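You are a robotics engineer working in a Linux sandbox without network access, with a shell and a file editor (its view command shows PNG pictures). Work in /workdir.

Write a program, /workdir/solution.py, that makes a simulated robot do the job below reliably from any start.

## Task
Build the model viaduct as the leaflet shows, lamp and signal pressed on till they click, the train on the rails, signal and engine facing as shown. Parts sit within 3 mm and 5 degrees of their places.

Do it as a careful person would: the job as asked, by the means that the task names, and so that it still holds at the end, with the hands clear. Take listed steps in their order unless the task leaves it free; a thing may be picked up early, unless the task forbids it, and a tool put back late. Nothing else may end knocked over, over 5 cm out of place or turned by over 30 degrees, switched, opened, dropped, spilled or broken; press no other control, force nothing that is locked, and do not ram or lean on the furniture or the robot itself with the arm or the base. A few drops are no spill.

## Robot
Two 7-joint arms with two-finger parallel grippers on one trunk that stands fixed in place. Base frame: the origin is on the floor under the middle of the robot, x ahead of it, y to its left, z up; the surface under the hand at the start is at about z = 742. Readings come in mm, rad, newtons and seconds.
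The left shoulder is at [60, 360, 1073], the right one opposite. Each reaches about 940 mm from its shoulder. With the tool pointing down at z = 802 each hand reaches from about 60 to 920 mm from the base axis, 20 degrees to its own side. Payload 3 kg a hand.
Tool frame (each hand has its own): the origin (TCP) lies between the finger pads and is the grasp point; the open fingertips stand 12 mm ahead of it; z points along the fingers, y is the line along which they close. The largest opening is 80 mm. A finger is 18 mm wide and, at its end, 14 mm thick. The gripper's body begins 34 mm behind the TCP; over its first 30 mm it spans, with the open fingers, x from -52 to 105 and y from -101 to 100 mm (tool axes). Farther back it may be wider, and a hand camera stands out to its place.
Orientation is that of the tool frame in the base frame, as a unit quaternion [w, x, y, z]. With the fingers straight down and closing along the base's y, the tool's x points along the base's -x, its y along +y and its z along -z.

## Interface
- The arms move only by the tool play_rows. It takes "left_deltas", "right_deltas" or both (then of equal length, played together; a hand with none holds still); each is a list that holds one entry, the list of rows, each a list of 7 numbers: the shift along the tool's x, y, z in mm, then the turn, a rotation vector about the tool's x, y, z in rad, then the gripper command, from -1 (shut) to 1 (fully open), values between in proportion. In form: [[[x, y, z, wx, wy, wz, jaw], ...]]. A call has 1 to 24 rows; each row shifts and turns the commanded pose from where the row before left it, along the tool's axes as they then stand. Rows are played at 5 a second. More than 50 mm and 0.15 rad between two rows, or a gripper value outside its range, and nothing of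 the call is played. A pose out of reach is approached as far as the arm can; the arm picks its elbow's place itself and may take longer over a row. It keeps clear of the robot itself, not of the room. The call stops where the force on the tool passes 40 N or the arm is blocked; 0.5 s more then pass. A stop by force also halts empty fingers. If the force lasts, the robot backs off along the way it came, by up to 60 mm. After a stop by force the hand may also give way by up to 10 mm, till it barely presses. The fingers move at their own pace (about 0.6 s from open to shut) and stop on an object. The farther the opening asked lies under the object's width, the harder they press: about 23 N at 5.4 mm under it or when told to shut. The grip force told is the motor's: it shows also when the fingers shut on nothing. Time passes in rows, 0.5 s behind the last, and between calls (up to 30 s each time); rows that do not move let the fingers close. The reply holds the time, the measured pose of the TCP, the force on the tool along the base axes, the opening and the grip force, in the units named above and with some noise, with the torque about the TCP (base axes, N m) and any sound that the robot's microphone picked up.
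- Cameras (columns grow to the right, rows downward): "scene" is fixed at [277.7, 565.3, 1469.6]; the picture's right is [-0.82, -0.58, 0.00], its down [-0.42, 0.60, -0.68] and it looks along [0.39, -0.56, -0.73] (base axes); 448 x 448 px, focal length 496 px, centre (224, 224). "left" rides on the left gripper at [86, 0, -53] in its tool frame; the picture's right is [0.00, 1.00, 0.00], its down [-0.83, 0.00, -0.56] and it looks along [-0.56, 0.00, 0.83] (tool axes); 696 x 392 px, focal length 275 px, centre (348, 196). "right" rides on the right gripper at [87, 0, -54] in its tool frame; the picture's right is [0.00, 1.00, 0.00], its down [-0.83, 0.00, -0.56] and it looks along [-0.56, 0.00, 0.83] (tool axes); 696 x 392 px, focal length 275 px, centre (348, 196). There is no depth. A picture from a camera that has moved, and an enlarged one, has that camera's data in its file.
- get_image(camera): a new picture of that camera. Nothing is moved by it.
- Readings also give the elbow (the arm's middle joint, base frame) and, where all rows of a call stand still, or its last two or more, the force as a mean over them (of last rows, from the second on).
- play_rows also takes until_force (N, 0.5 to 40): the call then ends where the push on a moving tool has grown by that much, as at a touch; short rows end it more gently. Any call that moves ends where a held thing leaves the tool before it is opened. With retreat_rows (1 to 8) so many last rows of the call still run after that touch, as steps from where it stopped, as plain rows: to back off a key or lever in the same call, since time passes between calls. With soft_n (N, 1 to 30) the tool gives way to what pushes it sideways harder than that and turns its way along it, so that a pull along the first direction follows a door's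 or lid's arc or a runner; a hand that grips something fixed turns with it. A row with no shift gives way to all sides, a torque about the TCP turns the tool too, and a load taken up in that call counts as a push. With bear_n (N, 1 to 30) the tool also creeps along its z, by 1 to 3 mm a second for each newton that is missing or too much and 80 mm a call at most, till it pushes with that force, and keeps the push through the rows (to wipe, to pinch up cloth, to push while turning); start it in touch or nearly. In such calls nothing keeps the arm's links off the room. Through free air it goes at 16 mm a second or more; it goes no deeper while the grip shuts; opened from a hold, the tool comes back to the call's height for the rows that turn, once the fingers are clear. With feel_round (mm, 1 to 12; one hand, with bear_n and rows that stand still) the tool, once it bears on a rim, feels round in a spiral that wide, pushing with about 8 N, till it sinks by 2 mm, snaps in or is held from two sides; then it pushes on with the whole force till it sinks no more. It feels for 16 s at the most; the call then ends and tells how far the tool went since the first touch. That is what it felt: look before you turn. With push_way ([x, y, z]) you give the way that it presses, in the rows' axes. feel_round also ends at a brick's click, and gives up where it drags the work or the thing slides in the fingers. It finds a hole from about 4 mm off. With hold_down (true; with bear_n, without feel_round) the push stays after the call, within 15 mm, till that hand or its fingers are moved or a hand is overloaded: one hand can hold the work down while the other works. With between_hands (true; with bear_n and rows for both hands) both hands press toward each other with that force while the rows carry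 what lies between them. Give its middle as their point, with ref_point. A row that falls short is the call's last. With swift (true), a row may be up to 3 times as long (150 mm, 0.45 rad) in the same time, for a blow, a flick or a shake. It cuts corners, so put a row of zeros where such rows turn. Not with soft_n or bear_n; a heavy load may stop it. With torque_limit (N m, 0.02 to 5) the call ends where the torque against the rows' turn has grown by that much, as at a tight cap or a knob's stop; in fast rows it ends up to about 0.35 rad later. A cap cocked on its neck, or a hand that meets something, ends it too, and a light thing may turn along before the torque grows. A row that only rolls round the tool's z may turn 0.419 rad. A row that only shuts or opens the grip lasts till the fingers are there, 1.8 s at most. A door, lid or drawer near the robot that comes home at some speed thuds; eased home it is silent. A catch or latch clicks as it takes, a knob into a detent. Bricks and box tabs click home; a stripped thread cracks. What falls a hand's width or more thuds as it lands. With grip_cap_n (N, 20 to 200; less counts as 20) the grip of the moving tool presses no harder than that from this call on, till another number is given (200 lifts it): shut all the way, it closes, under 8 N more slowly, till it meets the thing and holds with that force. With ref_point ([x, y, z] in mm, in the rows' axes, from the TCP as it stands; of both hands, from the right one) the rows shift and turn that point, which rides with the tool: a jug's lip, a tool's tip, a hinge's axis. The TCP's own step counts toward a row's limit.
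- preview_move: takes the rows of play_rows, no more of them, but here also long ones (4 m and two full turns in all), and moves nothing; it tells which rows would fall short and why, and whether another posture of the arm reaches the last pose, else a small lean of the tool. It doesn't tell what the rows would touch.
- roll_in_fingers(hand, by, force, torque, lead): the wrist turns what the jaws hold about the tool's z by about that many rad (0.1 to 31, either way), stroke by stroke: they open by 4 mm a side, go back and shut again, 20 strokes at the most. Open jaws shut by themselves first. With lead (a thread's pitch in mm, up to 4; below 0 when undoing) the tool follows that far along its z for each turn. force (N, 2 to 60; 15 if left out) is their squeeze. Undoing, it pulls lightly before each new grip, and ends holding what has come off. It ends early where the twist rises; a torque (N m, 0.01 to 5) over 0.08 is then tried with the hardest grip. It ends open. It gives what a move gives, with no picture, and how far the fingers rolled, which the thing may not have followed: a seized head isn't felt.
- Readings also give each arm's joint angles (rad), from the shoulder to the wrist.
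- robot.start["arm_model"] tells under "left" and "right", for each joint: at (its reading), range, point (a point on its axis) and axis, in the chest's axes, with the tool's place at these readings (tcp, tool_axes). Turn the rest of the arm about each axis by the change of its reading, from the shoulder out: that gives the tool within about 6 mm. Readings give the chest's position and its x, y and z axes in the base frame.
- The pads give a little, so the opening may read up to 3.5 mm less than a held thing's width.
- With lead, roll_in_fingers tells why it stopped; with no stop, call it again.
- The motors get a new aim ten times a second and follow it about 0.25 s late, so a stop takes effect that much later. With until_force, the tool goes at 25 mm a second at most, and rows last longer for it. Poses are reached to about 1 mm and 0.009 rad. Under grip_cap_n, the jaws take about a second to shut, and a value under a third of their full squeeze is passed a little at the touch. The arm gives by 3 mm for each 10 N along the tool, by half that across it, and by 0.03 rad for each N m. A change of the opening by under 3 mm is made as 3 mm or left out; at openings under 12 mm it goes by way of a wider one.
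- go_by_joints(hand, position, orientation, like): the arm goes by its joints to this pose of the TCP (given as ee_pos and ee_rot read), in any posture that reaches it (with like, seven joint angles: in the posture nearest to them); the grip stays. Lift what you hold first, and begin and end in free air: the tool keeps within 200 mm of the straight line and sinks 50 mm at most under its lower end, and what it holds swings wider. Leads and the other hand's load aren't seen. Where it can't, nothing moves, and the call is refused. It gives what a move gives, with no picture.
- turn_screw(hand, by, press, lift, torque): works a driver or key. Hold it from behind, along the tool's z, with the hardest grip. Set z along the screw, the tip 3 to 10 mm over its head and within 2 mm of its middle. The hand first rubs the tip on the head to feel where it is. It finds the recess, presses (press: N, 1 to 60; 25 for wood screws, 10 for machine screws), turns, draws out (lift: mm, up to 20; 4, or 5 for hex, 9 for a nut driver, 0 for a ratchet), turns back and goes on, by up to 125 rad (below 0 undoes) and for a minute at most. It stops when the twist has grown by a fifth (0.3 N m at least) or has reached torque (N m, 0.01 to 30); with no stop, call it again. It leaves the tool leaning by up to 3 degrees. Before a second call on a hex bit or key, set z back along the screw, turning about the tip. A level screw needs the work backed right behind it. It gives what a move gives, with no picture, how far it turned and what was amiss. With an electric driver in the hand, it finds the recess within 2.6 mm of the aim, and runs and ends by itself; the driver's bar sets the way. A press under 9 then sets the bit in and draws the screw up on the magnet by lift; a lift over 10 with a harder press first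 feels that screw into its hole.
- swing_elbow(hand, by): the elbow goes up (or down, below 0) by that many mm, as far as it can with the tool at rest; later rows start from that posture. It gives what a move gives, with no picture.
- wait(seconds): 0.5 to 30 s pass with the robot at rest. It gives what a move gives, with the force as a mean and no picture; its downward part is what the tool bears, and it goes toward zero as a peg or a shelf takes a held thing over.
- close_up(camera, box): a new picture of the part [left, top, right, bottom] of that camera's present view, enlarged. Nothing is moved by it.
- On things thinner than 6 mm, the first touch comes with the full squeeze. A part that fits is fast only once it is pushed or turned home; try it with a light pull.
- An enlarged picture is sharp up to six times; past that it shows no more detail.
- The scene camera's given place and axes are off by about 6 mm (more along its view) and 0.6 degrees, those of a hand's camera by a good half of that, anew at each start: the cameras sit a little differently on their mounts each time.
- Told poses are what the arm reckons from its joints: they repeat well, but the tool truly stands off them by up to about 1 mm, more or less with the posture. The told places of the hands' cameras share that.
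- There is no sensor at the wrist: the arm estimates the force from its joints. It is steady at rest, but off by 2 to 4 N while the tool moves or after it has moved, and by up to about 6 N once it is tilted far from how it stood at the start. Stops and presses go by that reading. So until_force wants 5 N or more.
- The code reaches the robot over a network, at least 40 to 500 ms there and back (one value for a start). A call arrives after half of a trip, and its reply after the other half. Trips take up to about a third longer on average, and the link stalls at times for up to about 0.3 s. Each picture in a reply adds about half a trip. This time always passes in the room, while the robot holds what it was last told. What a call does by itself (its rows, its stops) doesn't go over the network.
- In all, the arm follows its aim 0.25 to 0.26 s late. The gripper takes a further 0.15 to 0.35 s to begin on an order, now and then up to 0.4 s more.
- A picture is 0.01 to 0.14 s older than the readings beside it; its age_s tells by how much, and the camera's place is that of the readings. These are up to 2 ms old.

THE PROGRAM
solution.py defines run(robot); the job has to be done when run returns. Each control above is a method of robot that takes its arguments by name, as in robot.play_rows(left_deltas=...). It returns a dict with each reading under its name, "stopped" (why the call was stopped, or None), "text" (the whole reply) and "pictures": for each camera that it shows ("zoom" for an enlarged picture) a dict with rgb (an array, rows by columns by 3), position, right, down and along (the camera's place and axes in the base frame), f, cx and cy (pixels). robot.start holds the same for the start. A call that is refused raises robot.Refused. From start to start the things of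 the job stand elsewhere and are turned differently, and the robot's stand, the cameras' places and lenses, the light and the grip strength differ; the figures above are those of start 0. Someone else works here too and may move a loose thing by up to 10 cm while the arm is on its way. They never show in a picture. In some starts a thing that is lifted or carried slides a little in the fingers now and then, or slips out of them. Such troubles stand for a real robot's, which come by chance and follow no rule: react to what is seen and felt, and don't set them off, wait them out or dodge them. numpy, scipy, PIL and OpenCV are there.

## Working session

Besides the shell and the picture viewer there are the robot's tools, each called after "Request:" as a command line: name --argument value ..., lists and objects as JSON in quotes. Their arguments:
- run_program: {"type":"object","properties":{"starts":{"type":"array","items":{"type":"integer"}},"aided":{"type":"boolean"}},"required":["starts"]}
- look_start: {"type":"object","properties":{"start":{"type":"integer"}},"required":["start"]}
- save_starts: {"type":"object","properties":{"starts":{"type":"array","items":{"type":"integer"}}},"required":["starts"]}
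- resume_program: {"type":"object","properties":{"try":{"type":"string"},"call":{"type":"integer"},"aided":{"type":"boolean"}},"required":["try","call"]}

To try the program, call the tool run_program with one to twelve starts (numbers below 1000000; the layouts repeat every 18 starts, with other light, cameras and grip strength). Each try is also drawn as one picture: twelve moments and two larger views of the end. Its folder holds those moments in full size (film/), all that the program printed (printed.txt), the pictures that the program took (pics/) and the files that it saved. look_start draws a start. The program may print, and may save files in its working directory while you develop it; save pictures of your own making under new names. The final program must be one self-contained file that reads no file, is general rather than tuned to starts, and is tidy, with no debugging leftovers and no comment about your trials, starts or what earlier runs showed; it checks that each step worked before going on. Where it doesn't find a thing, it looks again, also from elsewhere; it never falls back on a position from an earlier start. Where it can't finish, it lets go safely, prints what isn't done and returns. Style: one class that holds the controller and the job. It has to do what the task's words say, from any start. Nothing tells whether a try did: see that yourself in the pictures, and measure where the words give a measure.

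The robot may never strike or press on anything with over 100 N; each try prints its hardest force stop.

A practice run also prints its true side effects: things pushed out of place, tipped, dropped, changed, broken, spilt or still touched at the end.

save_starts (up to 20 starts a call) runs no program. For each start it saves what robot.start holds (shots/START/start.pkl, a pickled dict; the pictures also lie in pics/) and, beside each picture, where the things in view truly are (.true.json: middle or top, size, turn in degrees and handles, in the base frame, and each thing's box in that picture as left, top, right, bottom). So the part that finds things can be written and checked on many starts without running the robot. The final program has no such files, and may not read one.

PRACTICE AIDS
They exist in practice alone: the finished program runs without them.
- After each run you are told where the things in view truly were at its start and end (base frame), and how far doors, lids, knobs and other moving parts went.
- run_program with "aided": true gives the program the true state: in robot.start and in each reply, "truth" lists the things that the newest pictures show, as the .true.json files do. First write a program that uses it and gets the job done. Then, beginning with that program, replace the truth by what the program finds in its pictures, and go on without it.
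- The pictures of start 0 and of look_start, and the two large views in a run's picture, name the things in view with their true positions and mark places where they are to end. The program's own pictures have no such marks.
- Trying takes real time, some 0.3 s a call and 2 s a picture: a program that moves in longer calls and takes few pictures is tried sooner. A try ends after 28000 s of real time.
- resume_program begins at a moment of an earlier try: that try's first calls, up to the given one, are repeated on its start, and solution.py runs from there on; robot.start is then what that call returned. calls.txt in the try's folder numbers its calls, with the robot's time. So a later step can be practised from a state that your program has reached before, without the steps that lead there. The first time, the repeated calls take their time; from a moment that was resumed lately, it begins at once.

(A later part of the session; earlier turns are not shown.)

```bash
cd /workdir; ls; wc -l src/*.py; cat src/00_head.py src/10_solids.py src/20_kit.py
```

```text
cal.pkl
d1.py
d2.py
d3.py
d4.py
d5.py
d6.py
d7.py
dev.py
dims.py
lib0.py
pics
runs
sheet.py
shots
solution.py
src
start0
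t_ik.py
tab.py
v
   63 src/00_head.py
  144 src/10_solids.py
  163 src/20_kit.py
  139 src/30_fit.py
  207 src/35_find.py
   55 src/40_arm.py
  771 total
"""Builds the model viaduct: finds the parts with the hand cameras and puts them in, step by step."""
from functools import cache, partial
from itertools import combinations, islice, product
from types import SimpleNamespace

import cv2
import numpy as np
from scipy import ndimage
from scipy.optimize import least_squares
from scipy.spatial import ConvexHull
from scipy.spatial.transform import Rotation

TABLE_Z = 742.0
X, Y, Z = np.eye(3)
ELBOW_UP = np.array([0.0, 0.2, 0.0, 1.9, 0.0, 1.0, 0.0])
STRETCHED_ELBOW = 0.47


# ---------------------------------------------------------------- poses (4 x 4, mm)

def pose(position=(0, 0, 0), rotation=None):
    out = np.eye(4)
    out[:3, 3] = position
    if rotation is not None:
        out[:3, :3] = rotation
    return out


def turn(axis, degrees):
    return Rotation.from_rotvec(np.asarray(axis, float) * np.radians(degrees)).as_matrix()


def inverse(frame):
    return pose(-frame[:3, :3].T @ frame[:3, 3], frame[:3, :3].T)


def apply(frame, points):
    return np.asarray(points, float) @ frame[:3, :3].T + frame[:3, 3]


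def shifted(frame, shift):
    return pose(frame[:3, 3] + shift, frame[:3, :3])


def twisted(frame, twist, about):
    """The frame turned by the rotation vector twist[3:] about a point, then shifted by twist[:3]."""
    rotation = Rotation.from_rotvec(twist[3:]).as_matrix()
    return pose(about + twist[:3] - rotation @ about, rotation) @ frame


def rotation_between(a, b):
    """Rotation vector that takes frame a's axes to frame b's."""
    return Rotation.from_matrix(b[:3, :3] @ a[:3, :3].T).as_rotvec()


def angle_between(a, b):
    return np.degrees(np.linalg.norm(rotation_between(a, b)))


def unit(vectors):
    return vectors / np.maximum(np.linalg.norm(vectors, axis=-1, keepdims=True), 1e-9)


# ---------------------------------------------------------------- shapes made of convex solids

def solid(points, paint, top=None):
    """Convex hull of the points; 'top' is the paint of the faces that look up."""
    points = np.array(points, float)
    planes = []
    for plane in ConvexHull(points).equations:
        if not any(np.allclose(plane, other, atol=1e-4) for other in planes):
            planes.append(plane)
    planes = np.array(planes)
    on_plane = np.abs(points @ planes[:, :3].T + planes[:, 3]) < 1e-3
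    edges = []
    for f, g in combinations(range(len(planes)), 2):
        shared = np.flatnonzero(on_plane[:, f] & on_plane[:, g])
        if len(shared) == 2:
            edges.append((*shared, f, g))
    paints = [top if top and plane[2] > 0.6 else paint for plane in planes]
    return SimpleNamespace(points=points, planes=planes, edges=edges, on_plane=on_plane, paints=paints)


def box(xs, ys, zs, paint, top=None):
    return solid(list(product(xs, ys, zs)), paint, top)


def block(length, width, zs, paint, top=None, at=(0, 0), chamfer=(0, 0)):
    """Upright box about a centre, with its lower and upper edges chamfered."""
    levels = [(zs[0] + chamfer[0], 0), (zs[1] - chamfer[1], 0)]
    levels += [(z, cut) for z, cut in zip(zs, chamfer) if cut]
    return solid([(at[0] + a * (length / 2 - cut), at[1] + b * (width / 2 - cut), z)
                  for z, cut in levels for a in (-1, 1) for b in (-1, 1)], paint, top)


def lathe(profile, paint, at=(0, 0), sides=8, along_x=False):
    """Body turned from (radius, height) pairs about an upright axis, or about one along x at (y, z)."""
    angles = (np.arange(sides) + 0.5) * 2 * np.pi / sides
    points = np.array([(at[0] + r * np.cos(a), at[1] + r * np.sin(a), h) for r, h in profile for a in angles])
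    return solid(points[:, [2, 0, 1]] if along_x else points, paint)


def plate(xs, ys, zs, pockets, paint, top=None):
    """Slab with rectangular holes (x, y, length, width) through it, as a list of boxes."""
    cuts = sorted({*xs, *(x + s * length / 2 for x, _, length, _ in pockets for s in (-1, 1))})
    boxes = []
    for x0, x1 in zip(cuts, cuts[1:]):
        stops = sorted([*ys] + [y + s * width / 2 for x, y, length, width in pockets for s in (-1, 1)
                                if abs((x0 + x1) / 2 - x) < length / 2])
        boxes += [box((x0, x1), span, zs, paint, top) for span in zip(stops[::2], stops[1::2])
                  if span[1] - span[0] > 0.01]
    return boxes


def stack_planes(solids):
    planes = np.zeros((len(solids), max(len(s.planes) for s in solids), 4))
    planes[..., 3] = -1e6
    for row, s in zip(planes, solids):
        row[:len(s.planes)] = s.planes
    return planes


def clearance(planes, points):
    """Distance of each point from each solid: below zero inside, somewhat too small near corners."""
    flat = planes.reshape(-1, 4)
    return (points @ flat[:, :3].T + flat[:, 3]).reshape(len(points), *planes.shape[:2]).max(2)


def hidden(planes, points, eye, skin=0.25):
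    """Which points have a solid between them and the eye."""
    flat = planes.reshape(-1, 4)
    size = (len(points), *planes.shape[:2])
    ray = unit(eye - points)
    height = ((points + skin * ray) @ flat[:, :3].T + flat[:, 3] + 0.02).reshape(size)
    slope = (ray @ flat[:, :3].T).reshape(size)
    crossing = -height / np.where(np.abs(slope) < 1e-9, 1e-9, slope)
    enter = np.where(slope <= -1e-9, crossing, 0).max(2).clip(0)
    leave = np.where(slope > -1e-9, crossing, np.inf).min(2)
    return (enter < np.minimum(leave, np.linalg.norm(eye - points, axis=1)[:, None])).any(1)


def edge_samples(solids, planes, spacing):
    """Short pieces of the edges that show: middle, half length as a vector, both face normals, crispness."""
    def occupant(points):
        inside = clearance(planes, points) < 0
        return np.where(inside.any(1), inside.argmax(1), -1)

    rows, source = [], []
    for number, s in enumerate(solids):
        for i, j, f, g in s.edges:
            a, b = s.points[i], s.points[j]
            count = max(1, round(np.linalg.norm(b - a) / spacing))
            share = (np.arange(count) + 0.5) / count
            middles = a + np.outer(share, b - a)
            normals = s.planes[[f, g], :3]
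            buried, seamless, repainted = np.ones(count, bool), np.zeros(count, bool), np.zeros(count, bool)
            for face, normal, other in ((f, *normals), (g, *normals[::-1])):
                onward = 0.2 * unit(other - normal * (other @ normal))
                covered = occupant(middles - onward + 0.05 * normal) >= 0
                buried &= covered
                beyond = occupant(middles + onward - 0.05 * normal)
                flush = (beyond >= 0) & (occupant(middles + onward + 0.05 * normal) < 0) & ~covered
                for k in np.flatnonzero(flush):
                    neighbour = solids[beyond[k]]
                    same = neighbour.paints[np.argmax(neighbour.planes[:, :3] @ normal)] == s.paints[face]
                    seamless[k] |= same or beyond[k] < number
                    repainted[k] |= not same
            crisp = 1.0 if s.paints[f] != s.paints[g] else 0.5 * (normals[0] @ normals[1] < 0.5)
            for k in np.flatnonzero(~buried & ~seamless):
                rows.append([*middles[k], *(b - a) * 0.42 / count, *normals.ravel(), max(crisp, repainted[k])])
                source.append((number, i, j, share[k]))
    rows = np.array(rows)
    return SimpleNamespace(points=rows[:, :3], half=rows[:, 3:6], normals=rows[:, 6:12].reshape(-1, 2, 3),
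                           crisp=rows[:, 12], source=source)


def face_samples(solids, planes, spacing):
    """Evenly strewn points of the outer surface, with normal and paint."""
    random = np.random.default_rng(0)
    points, normals, paints = [], [], []
    for s in solids:
        for f, plane in enumerate(s.planes):
            corners = s.points[s.on_plane[:, f]]
            u = unit(corners[1] - corners[0])
            axes = np.array([u, np.cross(plane[:3], u)])
            flat = (corners - corners[0]) @ axes.T
            grid = np.array(list(product(*(np.arange(low + spacing * random.random(), high, spacing)
                                           for low, high in zip(flat.min(0), flat.max(0)))))).reshape(-1, 2)
            spots = corners[0] + grid @ axes
            spots = spots[(spots @ s.planes[:, :3].T + s.planes[:, 3]).max(1) < 1e-3]
            spots = spots[clearance(planes, spots + 0.1 * plane[:3]).min(1) > 0]
            points += list(spots)
            normals += [plane[:3]] * len(spots)
            paints += [s.paints[f]] * len(spots)
    return SimpleNamespace(points=np.array(points), normals=np.array(normals), paints=np.array(paints))


def shape(solids, spacing=4.0):
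    planes = stack_planes(solids)
    corners = np.vstack([s.points for s in solids])
    low, high = corners.min(0), corners.max(0)
    return SimpleNamespace(solids=solids, planes=planes, corners=corners, low=low, high=high,
                           centre=(low + high) / 2, radius=np.linalg.norm(high - low) / 2,
                           edges=edge_samples(solids, planes, spacing),
                           faces=face_samples(solids, planes, spacing * 0.8))


# ---------------------------------------------------------------- the kit
# Each part's origin is the middle of its underside; x runs along the viaduct and z up.

def base_solids():
    solids = [block(270, 120, (0, 6), 'black'), box((-18, 18), (-60, 60), (6, 7.3), 'water')]
    for side in (-1, 1):
        xs = sorted((18 * side, 135 * side))
        pockets = [(35 * side, 0, 24.8, 40.8), (107 * side, 0, 28.8, 40.8)] + [(-70, -44, 30.8, 20.8)] * (side < 0)
        solids.append(box(xs, (-60, 60), (6, 9.2), 'earth', 'cream'))
        solids += plate(xs, (-60, 60), (9.2, 15), pockets, 'earth', 'grass')
    return solids


def pier_solids():
    return [block(24, 40, (0, 4.8), 'stone', chamfer=(1.2, 0)), block(19.8, 35.8, (4.8, 50), 'brick'),
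            block(28, 44, (50, 54), 'stone', 'cream'), *plate((-14, 14), (-22, 22), (54, 59), [(0, 0, 20.8, 36.8)], 'stone')]


def abutment_solids():
    return [block(28, 40, (0, 4.6), 'stone', chamfer=(1.2, 0)), block(23.8, 35.8, (4.6, 50), 'brick'),
            box((-16, 14), (-22, 22), (50, 54), 'stone', 'cream'),
            *plate((-16, 14), (-22, 22), (54, 59), [(-6.9, 0, 11, 36.8)], 'stone'),
            block(13, 35.9, (59, 90), 'brick', at=(5.45, 0)), block(13, 35.9, (90, 94), 'stone', at=(5.45, 0), chamfer=(0, 1.2))]


def hut_solids():
    roof = [(x, y, z) for x in (-15.4, 15.4) for y, z in ((-10.8, 21.3), (10.8, 21.3), (0, 30.2))]
    return [block(30, 20, (0, 5), 'earth', chamfer=(1, 0)), block(29.6, 19.9, (5, 21.3), 'wall'), solid(roof, 'wall', 'slate')]


def arch_solids():
    solids = [*plate((-34.55, 34.55), (-18, 18), (34.1, 40), [(0, 0, 17.6, 17.6)], 'red')]
    vault = [(25 * np.cos(a), 5 + 25 * np.sin(a)) for a in np.radians(np.linspace(0, 180, 9))]
    for (x0, z0), (x1, z1) in zip(vault, vault[1:]):
        solids.append(solid([(x, y, z) for y in (-17.9, 17.9) for x, low in ((x0, z0), (x1, z1)) for z in (low, 34.1)], 'brick'))
    for side in (-1, 1):
        solids.append(block(9.5, 36, (0, 4.9), 'stone', at=(29.75 * side, 0), chamfer=(1.2, 0)))
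        solids.append(block(9.5, 35.8, (4.9, 34.1), 'brick', at=(29.75 * side, 0)))
    return solids


def deck_solids():
    pockets = [(0, 0, 200.8, 25), (0, 21.5, 170.8, 8.6), (0, -21.5, 170.8, 8.6)]
    return [*(block(16, 16, (0, 5), 'stone', at=(x, 0), chamfer=(1.2, 0)) for x in (-70, 0, 70)),
            block(242, 58.2, (5, 11), 'stone', 'cream'), *plate((-121, 121), (-29.1, 29.1), (11, 15), pockets, 'stone'),
            *(lathe([(2.5, 15), (2.5, 20.3), (1.4, 22)], 'brass', (x, 21.5), 12) for x in (-103, 103))]


def track_solids():
    return [block(200, 24.2, (0, 9), 'ballast', chamfer=(1.2, 0)),
            *(block(200, 2.1, (9, 11.5), 'black', 'steel', at=(0, y)) for y in (-8.1, 8.1))]


def parapet_solids():
    return [block(170, 7.9, (0, 16.4), 'brick', chamfer=(1, 0)), block(170, 8.2, (16.4, 18.4), 'stone')]


def post_foot(paint):
    return [solid(lathe([(7.5, 0), (7.5, 8)], paint).points @ turn(Z, 22.5), paint), lathe([(7.5, 8), (7.5, 13), (2.9, 16)], paint)]


def lamp_solids():
    return [*post_foot('dark green'), lathe([(2.45, 16), (2, 38)], 'dark green'),
            lathe([(2.6, 38), (4.7, 45)], 'glass'), lathe([(5.2, 45), (0.8, 49)], 'dark green')]


def signal_solids():
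    return [*post_foot('white'), lathe([(2.45, 16), (2, 51.5)], 'white'), lathe([(2.6, 51.5), (0.3, 55.5)], 'black'),
            box((-15, 2), (-3, -2), (43.4, 48), 'red')]


def wheels(xs):
    return [solid([(x + 6 * np.cos(a), y + side, 6 + 6 * np.sin(a)) for a in np.radians(range(0, 360, 30)) for side in (-1.2, 1.2)], 'black')
            for x in xs for y in (-7.5, 7.5)]


def wagon_solids():
    return [block(43, 23.6, (9, 12), 'black'), block(43.4, 23.6, (12, 25), 'yellow', 'load'), *wheels((-11, 11)),
            *(block(1, 21.5, (7, 11.9), 'red', at=(x, 0)) for x in (-21.6, 21.6))]


def engine_solids():
    roof = [(x, side * y, z) for x in (-26, -9) for side in (-1, 1) for y, z in ((12.5, 36), (6.5, 39))]
    return [block(52, 24.2, (11, 14), 'black'), box((-25, -10), (-12.3, 12.3), (14, 36), 'green'), solid(roof, 'black'),
            box((-10, 14.2), (-12, 12), (14, 24.6), 'green'), lathe([(7.45, -10), (7.45, 18.2)], 'green', (0, 23.2), 12, True),
            lathe([(7.45, 18.2), (7.45, 24.5)], 'black', (0, 23.2), 12, True),
            lathe([(3.8, 29), (3.8, 33.2), (1.9, 35.2)], 'brass', (4.1, 0)), lathe([(2.2, 29), (2.9, 39)], 'black', (21.4, 0)),
            *(block(1, 22, (8.8, 13.9), 'red', at=(x, 0)) for x in (-26.5, 26.5)), *wheels((-13, 13))]


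def leaflet_solids():
    foot, top = [(0, 0), (4, 0)], [(150, 260), (154, 260)]
    return [solid([(x, y, z) for x, z in foot + top for y in (-212, 212)], 'white')]


def resting_poses(form, symmetry):
    """The ways a shape can lie on a flat top, each as a pose with the shape's centre over the origin."""
    hulls = [ConvexHull(s.points) for s in form.solids]
    mass_centre = np.average([h.points.mean(0) for h in hulls], axis=0, weights=[h.volume for h in hulls])
    facets = ConvexHull(form.corners).equations
    heights = -(facets[:, :3] @ mass_centre + facets[:, 3])
    downs = []
    for down in (-Z, X, -X, Y, -Y, Z):
        for _ in range(20):
            down = facets[np.argmax(facets[:, :3] @ down / heights), :3]
        if all(down @ twin[:3, :3] @ other < 0.95 for other in downs for twin in symmetry):
            downs.append(down)
    poses = []
    for down in downs:
        rotation = Rotation.align_vectors([-Z], [down])[0].as_matrix()
        middle = rotation @ form.centre
        poses.append(pose((-middle[0], -middle[1], -(form.corners @ rotation[2]).min()), rotation))
    return poses


def make_kind(name, solids, fold=1, spacing=4.0):
    """A kind of part: its shape, the turns about z that leave it looking the same, and its ways to lie."""
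    kind = shape(solids, spacing)
    kind.name = name
    kind.symmetry = [pose(rotation=turn(Z, 360 * i / fold)) for i in range(fold)]
    kind.rests = resting_poses(kind, kind.symmetry)
    return kind


def make_kit():
    kinds = [make_kind('base', base_solids(), spacing=5), make_kind('leaflet', leaflet_solids(), spacing=10),
             make_kind('abutment', abutment_solids()), make_kind('pier', pier_solids(), 2),
             make_kind('hut', hut_solids(), spacing=3), make_kind('arch', arch_solids(), 2),
             make_kind('deck', deck_solids()), make_kind('track', track_solids(), 2),
             make_kind('parapet', parapet_solids(), 2), make_kind('lamp', lamp_solids(), 8, 2.5),
             make_kind('signal', signal_solids(), spacing=2.5), make_kind('wagon', wagon_solids(), 2, 3),
             make_kind('engine', engine_solids(), spacing=3)]
    return {kind.name: kind for kind in kinds}


# ---------------------------------------------------------------- the hand, in the tool frame

def finger_solids(gap, grown=0.0):
    """Pad, slanting shank and root of both fingers."""
    sections = [(9, [(12, 0, 14.5), (-8, 0, 15.5)]), (10, [(-6, 8, 14.5), (-23, 17, 26.5)]),
                (10.5, [(-23, 10.5, 26.5), (-36, 10.5, 26.5)])]
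    return [solid([(a * (half + grown), side * (gap / 2 + y), z + grown * (z > 0)) for a in (-1, 1)
                   for z, inner, outer in levels for y in (inner - grown, outer + grown)], 'black')
            for side in (-1, 1) for half, levels in sections]


def hand_body_solids():
    """Palm, the box on its back, the camera on its stalk, and the wrist."""
    camera = [(75, -66), (92, -48), (113, -62), (97, -84), (30, -98), (30, -85)]
    return [solid([(a * x, b * y, z) for x, y, z in ((20, 101, -34), (32, 104, -102)) for a in (-1, 1) for b in (-1, 1)], 'white'),
            box((-52, -20), (-17, 17), (-84, -44), 'black'),
            solid([(x, y, z) for x, z in camera for y in (-16, 16)], 'black'),
            lathe([(52, -270), (50, -100)], 'white'), box((0, 80), (-80, 80), (-160, -110), 'white')]


def body(solids):
    """Just enough of a shape to block a view or bump into things."""
    corners = np.vstack([s.points for s in solids])
    centre = (corners.min(0) + corners.max(0)) / 2
    return SimpleNamespace(solids=solids, planes=stack_planes(solids), corners=corners, centre=centre,
                           radius=np.linalg.norm(corners - centre, axis=1).max())
```

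```bash
cd /workdir; cat src/30_fit.py src/35_find.py src/40_arm.py
```

```text
# ---------------------------------------------------------------- fitting a shape to pictures

def project(view, points):
    """Pixel (array) coordinates of the points, and their depth."""
    local = (points - view.camera[:3, 3]) @ view.camera[:3, :3]
    depth = np.maximum(local[..., 2], 1e-3)
    return local[..., :2] / depth[..., None] * view.f + view.centre, depth


def in_picture(view, pixels, margin=0):
    size = np.array(view.image.shape[1::-1]) - 1
    return ((pixels > margin) & (pixels < size - margin)).all(-1)


def lookup(image, pixels):
    grid = pixels.reshape(len(pixels), -1, 2).astype(np.float32)
    values = cv2.remap(image, grid, None, cv2.INTER_LINEAR, borderMode=cv2.BORDER_REPLICATE)
    return values.reshape(pixels.shape[:-1] + image.shape[2:])


def unblocked(view, points, bodies):
    """Which points the view sees past the given (shape, pose) pairs and past the hand's own parts."""
    eye = view.camera[:3, 3]
    free = np.ones(len(points), bool)
    rays = unit(points - eye)
    for form, frame in [*bodies, *view.blockers]:
        middle = apply(frame, form.centre) - eye
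        near = free & (np.linalg.norm(np.cross(rays, middle), axis=1) < form.radius)
        if near.any():
            back = inverse(frame)
            free[near] = ~hidden(form.planes, apply(back, points[near]), apply(back, eye))
    return free


def trace_edges(view, form, frame, others, reach, width):
    """Looks across each visible edge piece, 'reach' mm to both sides, for colour steps 'width' mm wide.

    Gives per piece its step strength at evenly spaced offsets, and how a move of the shape shifts it.
    """
    edges = form.edges
    points = apply(frame, edges.points)
    half = edges.half @ frame[:3, :3].T
    ray = unit(points - view.camera[:3, 3])
    facing = np.einsum('nkj,nj->nk', edges.normals, ray @ frame[:3, :3]) < 0
    weight = np.where(facing.all(1), edges.crisp, facing.any(1))
    across = np.cross(half, ray)
    weight = weight * np.minimum(np.linalg.norm(across, axis=1), 2.0)
    pixels, depth = project(view, points)
    keep = np.flatnonzero((weight > 0.1) & in_picture(view, pixels, 4) & (depth > 20))
    keep = keep[unblocked(view, points[keep], [(form, frame), *others])]
    if len(keep) == 0:
        return None
    points, half, across, pixels = points[keep], half[keep], unit(across[keep]), pixels[keep]
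    pixel_size = np.median(depth[keep]) / view.f
    step = max(0.7 * pixel_size, width / 3)
    wide = max(2, round(width / step))
    count = max(4, round(reach / step))
    offsets = np.arange(-count - wide, count + wide + 1) * step
    along = (project(view, points + half)[0] - pixels)[:, None, None]
    sideways = (project(view, points + across)[0] - pixels)[:, None, None]
    grid = pixels[:, None, None] + offsets[:, None, None] * sideways + np.linspace(-1, 1, 7)[:, None] * along
    profile = lookup(view.image, grid).mean(2)
    kernel = np.sin(np.linspace(-np.pi, np.pi, 2 * wide + 3))[1:-1]
    change = ndimage.correlate1d(profile, kernel / kernel.clip(0).sum(), axis=1)[:, wide:-wide]
    brighter = change.mean(2, keepdims=True)
    strength = np.sqrt(brighter[..., 0] ** 2 + 3 * ((change - brighter) ** 2).sum(2))
    lever = points - apply(frame, form.centre)
    return SimpleNamespace(strength=strength, offsets=offsets[wide:-wide], step=step, weight=weight[keep],
                           jacobian=np.hstack([across, np.cross(lever, across)]), index=keep, pixels=pixels)


def trace_all(views, form, frame, others, reach, width):
    traces = [trace_edges(view, form, frame, others, reach, width) for view in views]
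    return [trace for trace in traces if trace is not None]


def nearest_steps(trace, expected, spread):
    """Per edge piece the offset of the best colour step near the expected one, and how far to trust it."""
    s = trace.strength
    peak = (s[:, 1:-1] >= s[:, :-2]) & (s[:, 1:-1] > s[:, 2:])
    bend = np.minimum(s[:, :-2] - 2 * s[:, 1:-1] + s[:, 2:], -1e-6)
    where = trace.offsets[1:-1] + trace.step * (0.5 * (s[:, :-2] - s[:, 2:]) / bend).clip(-0.5, 0.5)
    clear = s[:, 1:-1] ** 2 / (s[:, 1:-1] ** 2 + 0.07 ** 2)
    nearness = 1 / (1 + ((where - expected[:, None]) / spread) ** 2) ** 2
    best = (peak * clear * nearness * s[:, 1:-1] ** 0.3).argmax(1)
    rows = np.arange(len(s))
    return where[rows, best], (peak * clear * nearness)[rows, best]


def slide_to_edges(views, form, frame, others, moves, reach):
    """Tries all combinations of the moves (twists at their largest) and keeps the one that suits the edges best."""
    traces = trace_all(views, form, frame, others, 1.6 * reach, max(0.6, reach / 5))
    if not traces:
        return frame
    twists = np.array(list(product(np.linspace(-1, 1, 15), repeat=len(moves)))) @ moves
    score = 0
    for trace in traces:
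        clear = trace.strength / (trace.strength + 0.12)
        clear -= clear.mean(1, keepdims=True)
        column = np.rint((twists @ trace.jacobian.T - trace.offsets[0]) / trace.step).astype(int)
        score = score + clear[np.arange(len(clear)), column.clip(0, clear.shape[1] - 1)] @ trace.weight
    return twisted(frame, twists[np.argmax(score)], apply(frame, form.centre))


def snap_to_edges(views, form, frame, others, stiffness, prior=None, spreads=(1.0, 0.5, 0.25)):
    """Least squares fit of the pose to the edges; 'stiffness' (6 x 6) ties it to the prior pose.

    Gives the pose, the share of the edges that were found, and the information matrix of the fit.
    """
    prior = frame if prior is None else prior
    support, information = 0.0, np.zeros((6, 6))
    for spread in spreads:
        traces = trace_all(views, form, frame, others, 3 * spread, 0.6 * spread)
        if not traces:
            break
        centre = apply(frame, form.centre)
        drift = np.r_[centre - apply(prior, form.centre), rotation_between(prior, frame)]
        twist = np.zeros(6)
        for _ in range(5):
            information, pull, found = np.zeros((6, 6)), np.zeros(6), 0.0
            for trace in traces:
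                noise = max(spread, 1.2 * trace.step)
                where, trust = nearest_steps(trace, trace.jacobian @ twist, noise)
                weighted = trace.jacobian.T * (trust * trace.weight) / (4 * noise ** 2)
                information += weighted @ trace.jacobian
                pull += weighted @ where
                found += np.minimum(1, 2.5 * trust) @ trace.weight
            twist = np.linalg.solve(information + stiffness, pull - stiffness @ drift)
        frame = twisted(frame, twist, centre)
        support = found / sum(trace.weight.sum() for trace in traces)
    return frame, support, information


def stiffness_of(shifts, degrees, axes=np.eye(3)):
    """Inverse covariance of a pose known to within the given shifts and turns along the given axes."""
    both = np.kron(np.eye(2), axes)
    return both @ np.diag(np.r_[shifts, np.radians(degrees)] ** -2.0) @ both.T


# ---------------------------------------------------------------- finding things in pictures

# Brightness, red over green and green over blue (logarithms, against the grey mat), then the leeway of each.
PAINTS = {
    'ballast': (0.05, 0.08, 0.09, 0.55, 0.12, 0.11), 'black': (-0.6, 0.08, 0.04, 0.5, 0.12, 0.12),
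    'brass': (0.05, 0.17, 0.8, 0.45, 0.12, 0.3), 'brick': (-0.35, 0.6, 0.27, 0.45, 0.24, 0.15),
    'cream': (0.45, 0.06, 0.19, 0.45, 0.07, 0.08), 'dark green': (-0.45, -0.24, 0.16, 0.38, 0.13, 0.11),
    'door': (-0.55, -0.12, -0.04, 0.4, 0.16, 0.1), 'earth': (-0.3, 0.2, 0.27, 0.45, 0.12, 0.2),
    'glass': (0.45, 0.02, 0.35, 0.45, 0.1, 0.16), 'grass': (-0.04, -0.12, 0.75, 0.4, 0.1, 0.22),
    'green': (-0.35, -0.5, 0.5, 0.45, 0.18, 0.18), 'load': (-0.3, 0.2, 0.6, 0.9, 0.12, 0.7),
    'mat': (-0.03, 0.0, 0.0, 0.35, 0.06, 0.05), 'red': (-0.25, 0.72, 0.25, 0.4, 0.25, 0.22),
    'slate': (-0.2, -0.03, -0.06, 0.35, 0.07, 0.045), 'steel': (0.5, 0.0, 0.03, 0.45, 0.08, 0.08),
    'stone': (0.35, 0.13, 0.33, 0.45, 0.09, 0.15), 'wall': (0.1, 0.09, 0.14, 0.5, 0.1, 0.12),
    'water': (-0.05, -0.4, -0.07, 0.45, 0.15, 0.1), 'white': (0.62, -0.01, 0.02, 0.33, 0.08, 0.07),
    'wood': (0.45, 0.15, 0.28, 0.35, 0.07, 0.1), 'yellow': (-0.05, 0.27, 1.05, 0.5, 0.12, 0.3),
}
MAT_COLOUR = np.array([4.73, 0.10, 0.04], np.float32)
CELL = 2.0


def tones(image):
    return np.stack([image.mean(-1), image[..., 0] - image[..., 1], image[..., 1] - image[..., 2]], -1)


def likeness(colours, paint, shade=0.0):
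    """How well colours suit a paint, 0 to 1; 'shade' is how much darker than from above the face should be."""
    spec = np.array(PAINTS[paint], np.float32)
    miss = colours - spec[:3]
    miss[..., 0] += shade
    return 1 / (1 + ((miss / spec[3:]) ** 2).sum(-1) ** 2 / 4)


def make_view(picture, camera, blockers):
    """A picture made ready for use: logarithmic, balanced on the grey mat, with what blocks it masked."""
    image = np.log(picture['rgb'].astype(np.float32) + 25)
    colours = tones(cv2.GaussianBlur(image, (0, 0), 1.0)) - MAT_COLOUR
    sparse = colours[::4, ::4].reshape(-1, 3)
    grey = sparse[(np.abs(sparse) < (0.4, 0.08, 0.07)).all(1)]
    if len(grey) > 0.1 * len(sparse):
        colours -= np.median(grey, axis=0)
    view = SimpleNamespace(image=image, colours=colours, camera=camera, f=picture['f'], blockers=blockers,
                           centre=np.array([picture['cx'], picture['cy']]) - 0.5,
                           mask=np.ones(image.shape[:2], np.float32))
    for form, frame in blockers:
        for s in form.solids:
            outline = cv2.convexHull(project(view, apply(frame, s.points))[0].clip(-2e4, 2e4).astype(np.int32))
            cv2.fillConvexPoly(view.mask, outline, 0)
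    return view


def plan_layer(views, area, z):
    """The pictures laid on the level plane at height z over area (x0, y0, x1, y1), in cells, rows along x.

    Gives the mean colour, the mean direction of edges (as cosine and sine of twice their normal's angle)
    and the number of pictures that show each cell.
    """
    rows, columns = int((area[2] - area[0]) / CELL), int((area[3] - area[1]) / CELL)
    colours, edges = np.zeros((rows, columns, 3), np.float32), np.zeros((rows, columns, 2), np.float32)
    count = np.zeros((rows, columns, 1), np.float32)
    fine = CELL / 2
    for view in views:
        origin = np.array([area[0] - fine / 2, area[1] - fine / 2, z]) - view.camera[:3, 3]
        lens = np.array([[view.f, 0, view.centre[0]], [0, view.f, view.centre[1]], [0, 0, 1]])
        warp = lens @ view.camera[:3, :3].T @ np.column_stack([fine * Y, fine * X, origin])
        flat, seen = (cv2.warpPerspective(image, warp, (2 * columns, 2 * rows), flags=cv2.INTER_LINEAR | cv2.WARP_INVERSE_MAP)
                      for image in (view.colours, view.mask))
        seen = cv2.erode((seen > 0.99).astype(np.uint8), np.ones((5, 5), np.uint8))
        left, top, width, height = cv2.boundingRect(seen[::2, ::2].copy())
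        if width == 0:
            continue
        cells, crop = np.s_[top:top + height, left:left + width], np.s_[2 * top:2 * (top + height), 2 * left:2 * (left + width)]
        flat = cv2.GaussianBlur(flat[crop], (0, 0), 0.7)
        dx, dy = (cv2.Sobel(flat, cv2.CV_32F, a, b, scale=0.25) for a, b in ((0, 1), (1, 0)))
        xx, xy, yy = (np.einsum('ijk,ijk->ij', a, b) for a, b in ((dx, dx), (dx, dy), (dy, dy)))
        direction = np.dstack([xx - yy, 2 * xy]) / (xx + yy + 0.14 ** 2)[..., None]
        weight = seen[crop][::2, ::2, None]
        colours[cells] += weight * flat[::2, ::2]
        edges[cells] += weight * cv2.GaussianBlur(direction, (0, 0), 1.1)[::2, ::2]
        count[cells] += weight
    return colours / np.maximum(count, 1), edges / np.maximum(count, 1), count[..., 0]


def look_from_above(kind, rest):
    """A few surface points with their paint, and edge points with their direction, that show from above."""
    back = inverse(rest)
    eye = apply(back, 5000 * Z)
    up = back[:3, 2]
    faces, edges = kind.faces, kind.edges
    spots = np.flatnonzero((faces.normals @ up > 0.5) & (faces.points @ up + rest[2, 3] < 100))
    spots = spots[~hidden(kind.planes, faces.points[spots], eye)]
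    tops = (edges.normals @ up > 0.2).sum(1)
    flat = np.abs(unit(edges.half) @ up) < 0.9
    lines = np.flatnonzero(flat & ((tops == 1) | (tops == 2) & (edges.crisp == 1)) & (edges.points @ up + rest[2, 3] < 100))
    lines = lines[~hidden(kind.planes, edges.points[lines], eye)]
    random = np.random.default_rng(0)
    spots = random.permutation(spots)[:40]
    length = np.linalg.norm(edges.half[lines], axis=1)
    lines = random.choice(lines, min(len(lines), 70), replace=False, p=length / length.sum())
    along = edges.half[lines] @ rest[:3, :3].T
    return (apply(rest, faces.points[spots]), faces.paints[spots],
            apply(rest, edges.points[lines]), np.arctan2(along[:, 1], along[:, 0]) + np.pi / 2)


def likely_poses(layer, area, kind, rest, level, taken, count):
    """The best matches, seen from above, of a kind lying in one way on a top at height 'level'."""
    spots, paints, lines, normals = look_from_above(kind, rest)
    reach = np.linalg.norm(np.vstack([spots, lines])[:, :2], axis=1).max()
    pad = int(reach / CELL) + 2
    maps = {}

    def padded(z, paint):
        key = (4 * round((level + z) / 4), paint)
        if key not in maps:
            colours, edges, seen = layer(key[0])
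            image = edges if paint is None else np.where(seen > 0, likeness(colours, paint), 0.5)[..., None]
            maps[key] = np.pad(image.transpose(2, 0, 1), ((0, 0), (pad, pad), (pad, pad))).astype(np.float32)
        return maps[key]

    rows, columns = layer(4 * round(level / 4))[2].shape
    best, best_yaw = np.zeros((rows, columns), np.float32), np.zeros((rows, columns))
    for yaw in np.linspace(0, 360, 4 * int(np.clip(0.55 * reach, 9, 90)), endpoint=False):
        rotation = turn(Z, yaw)[:2, :2] / CELL
        colour, edge = np.zeros_like(best), np.zeros_like(best)
        for (i, j), z, paint in zip(np.rint(spots[:, :2] @ rotation.T).astype(int) + pad, spots[:, 2], paints):
            colour += padded(z, paint)[0, i:i + rows, j:j + columns]
        for (i, j), z, angle in zip(np.rint(lines[:, :2] @ rotation.T).astype(int) + pad, lines[:, 2], 2 * (normals + np.radians(yaw))):
            cosine, sine = padded(z, None)[:, i:i + rows, j:j + columns]
            edge += cv2.addWeighted(cosine, np.cos(angle), sine, np.sin(angle), 0)
        score = edge * colour ** 2
        best_yaw[score > best] = yaw
        np.maximum(best, score, out=best)
    peaks = np.argwhere((best == ndimage.maximum_filter(best, 9)) & (best > 0))
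    peaks = peaks[np.argsort(-best[tuple(peaks.T)])][:20 * count]
    frames = (pose((area[0] + CELL * i, area[1] + CELL * j, level), turn(Z, best_yaw[i, j])) @ rest for i, j in peaks)
    return list(islice((frame for frame in frames if not overlaps(kind, frame, taken)), count))


def overlaps(kind, frame, bodies, depth=2.5):
    """Whether the shape reaches into any of the (shape, pose) pairs."""
    points = apply(frame, kind.faces.points[::max(1, len(kind.faces.points) // 150)])
    middle = apply(frame, kind.centre)
    for form, place in bodies:
        if np.linalg.norm(apply(place, form.centre) - middle) < form.radius + kind.radius:
            local = apply(inverse(place), points)
            if (clearance(form.planes, local).min(1) < 0).mean() > 0.1 or clearance(form.planes, local).min() < -depth:
                return True
    return False


def colour_match(views, form, frame, others):
    """How well the visible surface has its paints, 0 to 1, and how much of it the pictures show."""
    pick = slice(None, None, max(1, len(form.faces.points) // 900))
    points, paints = apply(frame, form.faces.points[pick]), form.faces.paints[pick]
    normals = form.faces.normals[pick] @ frame[:3, :3].T
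    suits, showing = {}, 0.0
    for view in views:
        pixels = project(view, points)[0]
        seen = (unit(view.camera[:3, 3] - points) * normals).sum(1) > 0.25
        seen[seen] = ~hidden(form.planes, form.faces.points[pick][seen], apply(inverse(frame), view.camera[:3, 3]))
        possible = seen.sum()
        seen &= in_picture(view, pixels, 2)
        seen[seen] = unblocked(view, points[seen], others)
        showing = max(showing, seen.sum() / max(possible, 1))
        for paint in set(paints[seen]):
            chosen = seen & (paints == paint)
            shade = 0.3 * (1 - normals[chosen, 2].clip(0))
            suits.setdefault(paint, []).extend(likeness(lookup(view.colours, pixels[chosen]), paint, shade))
    if not suits:
        return 0.0, 0.0
    means = [np.log(np.mean(values) + 0.03) for values in suits.values()]
    return np.exp(np.average(means, weights=[len(values) ** 0.5 for values in suits.values()])), showing


def settle(views, kind, frame, others, reach=4.0):
    """Fits a thing that rests on a top to the pictures; gives its pose and how sure that is, 0 to 1."""
    moves = np.array([[reach, 0, 0, 0, 0, 0], [0, reach, 0, 0, 0, 0], [0, 0, 0, 0, 0, min(reach / kind.radius, 0.2)]])
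    start = slide_to_edges(views, kind, frame, others, moves, reach)
    lean = 1.5 if kind.radius < 70 else 0.6
    frame, support, _ = snap_to_edges(views, kind, start, others, stiffness_of((4, 4, 0.7), (lean, lean, 5)), spreads=(1.5, 0.8, 0.4))
    colour, showing = colour_match(views, kind, frame, others)
    return frame, support * colour * min(1.0, 0.4 + showing)


def best_views(views, point, count=3):
    """The pictures that show a point largest and nearest to their middle."""
    def worth(view):
        pixel, depth = project(view, point)
        edge = min(*pixel, *(np.array(view.image.shape[1::-1]) - pixel))
        return min(edge * depth / view.f, 40) * view.f / depth
    return sorted((view for view in views if worth(view) > 0), key=worth, reverse=True)[:count]


def search(views, layer, area, kind, rests, known, level=TABLE_Z, count=4):
    """All fair matches of a kind within the area, clear of the known things: (sureness, pose), best first."""
    found = []
    for rest in rests:
        for frame in likely_poses(layer, area, kind, rest, level, known, count):
            near = best_views(views, apply(frame, kind.centre))
            tries = [settle(near, kind, frame, known)]
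            flipped = twisted(tries[0][0], np.r_[0, 0, 0, 0, 0, np.pi], apply(tries[0][0], kind.centre))
            tries.append(settle(near, kind, flipped, known))
            frame, sureness = max(tries, key=lambda item: item[1])
            if not overlaps(kind, frame, known):
                found.append((sureness, frame))
    return sorted(found, key=lambda item: -item[0])


# ---------------------------------------------------------------- the arm's reach

def make_arm(model, chest):
    """The joints of one arm in the base frame, at the readings that the robot gives with them."""
    return SimpleNamespace(at=np.array(model['at']), limits=np.array(model['range']),
                           points=apply(chest, model['point']), axes=unit(np.array(model['axis']) @ chest[:3, :3].T),
                           tool=chest @ pose(model['tcp'], np.array(model['tool_axes']).T))


def forward(arm, angles):
    """Joint points, joint axes and the tool's position and axes for rows of joint angles."""
    rotation = np.tile(np.eye(3), (len(angles), 1, 1))
    shift = np.zeros((len(angles), 3))
    points, axes = [], []
    for point, axis, change in zip(arm.points, arm.axes, (angles - arm.at).T):
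        points.append(rotation @ point + shift)
        axes.append(rotation @ axis)
        cross = np.cross(np.eye(3), axis)
        change = change[:, None, None]
        rotation = rotation @ (np.eye(3) + np.sin(change) * cross + (1 - np.cos(change)) * (cross @ cross))
        shift = points[-1] - rotation @ point
    return np.stack(points, 1), np.stack(axes, 1), rotation @ arm.tool[:3, 3] + shift, rotation @ arm.tool[:3, :3]


def solve_arm(arm, tools):
    """Elbow-up joint angles for tool poses, and the room (rad) left to the joint limits: below zero out of reach."""
    tools = np.asarray(tools)
    low, high = arm.limits.T.copy()
    low[3] = STRETCHED_ELBOW
    angles = np.tile(ELBOW_UP, (len(tools), 1))
    wrist = tools[:, :3, 3] - 200 * tools[:, :3, 2] - arm.points[0]
    own = forward(arm, angles[:1])[2][0] - arm.points[0]
    angles[:, 0] += (np.arctan2(wrist[:, 1], wrist[:, 0]) - np.arctan2(own[1], own[0])) * np.sign(arm.axes[0, 2])
    for step in range(30):
        points, axes, position, rotation = forward(arm, angles)
        lean = np.cross(rotation[:, :, 2], tools[:, :3, 2])
        error = np.hstack([(tools[:, :3, 3] - position) / 300, lean])
        tilting = axes - rotation[:, None, :, 2] * (axes @ rotation[:, :, 2:])
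        jacobian = np.concatenate([np.cross(axes, position[:, None] - points) / 300, tilting], 2)[:, :6]
        ease = -angles[:, :6] * [0, 0, 0.4, 0, 0.03, 0] * (step < 22)
        error -= np.einsum('nji,nj->ni', jacobian, ease)
        gram = jacobian.transpose(0, 2, 1) @ jacobian + 0.003 * np.eye(6)
        change = ease + (jacobian @ np.linalg.solve(gram, error[..., None]))[..., 0]
        angles[:, :6] = (angles[:, :6] + change.clip(-0.4, 0.4)).clip(low[:6], high[:6])
    points, axes, position, rotation = forward(arm, angles)
    sine = (np.cross(rotation[:, :, 0], tools[:, :3, 0]) * axes[:, 6]).sum(1)
    middle = (low[6] + high[6]) / 2
    roll = angles[:, 6] + np.arctan2(sine, (rotation[:, :, 0] * tools[:, :3, 0]).sum(1))
    angles[:, 6] = (roll - middle + np.pi) % (2 * np.pi) - np.pi + middle
    miss = np.linalg.norm(tools[:, :3, 3] - position, axis=1) + 100 * np.linalg.norm(
        tools[:, :3, 2] - rotation[:, :, 2], axis=1)
    room = np.minimum(angles - low, high - angles).min(1)
    return angles, np.where(miss < 2, room, -1.0), points
```

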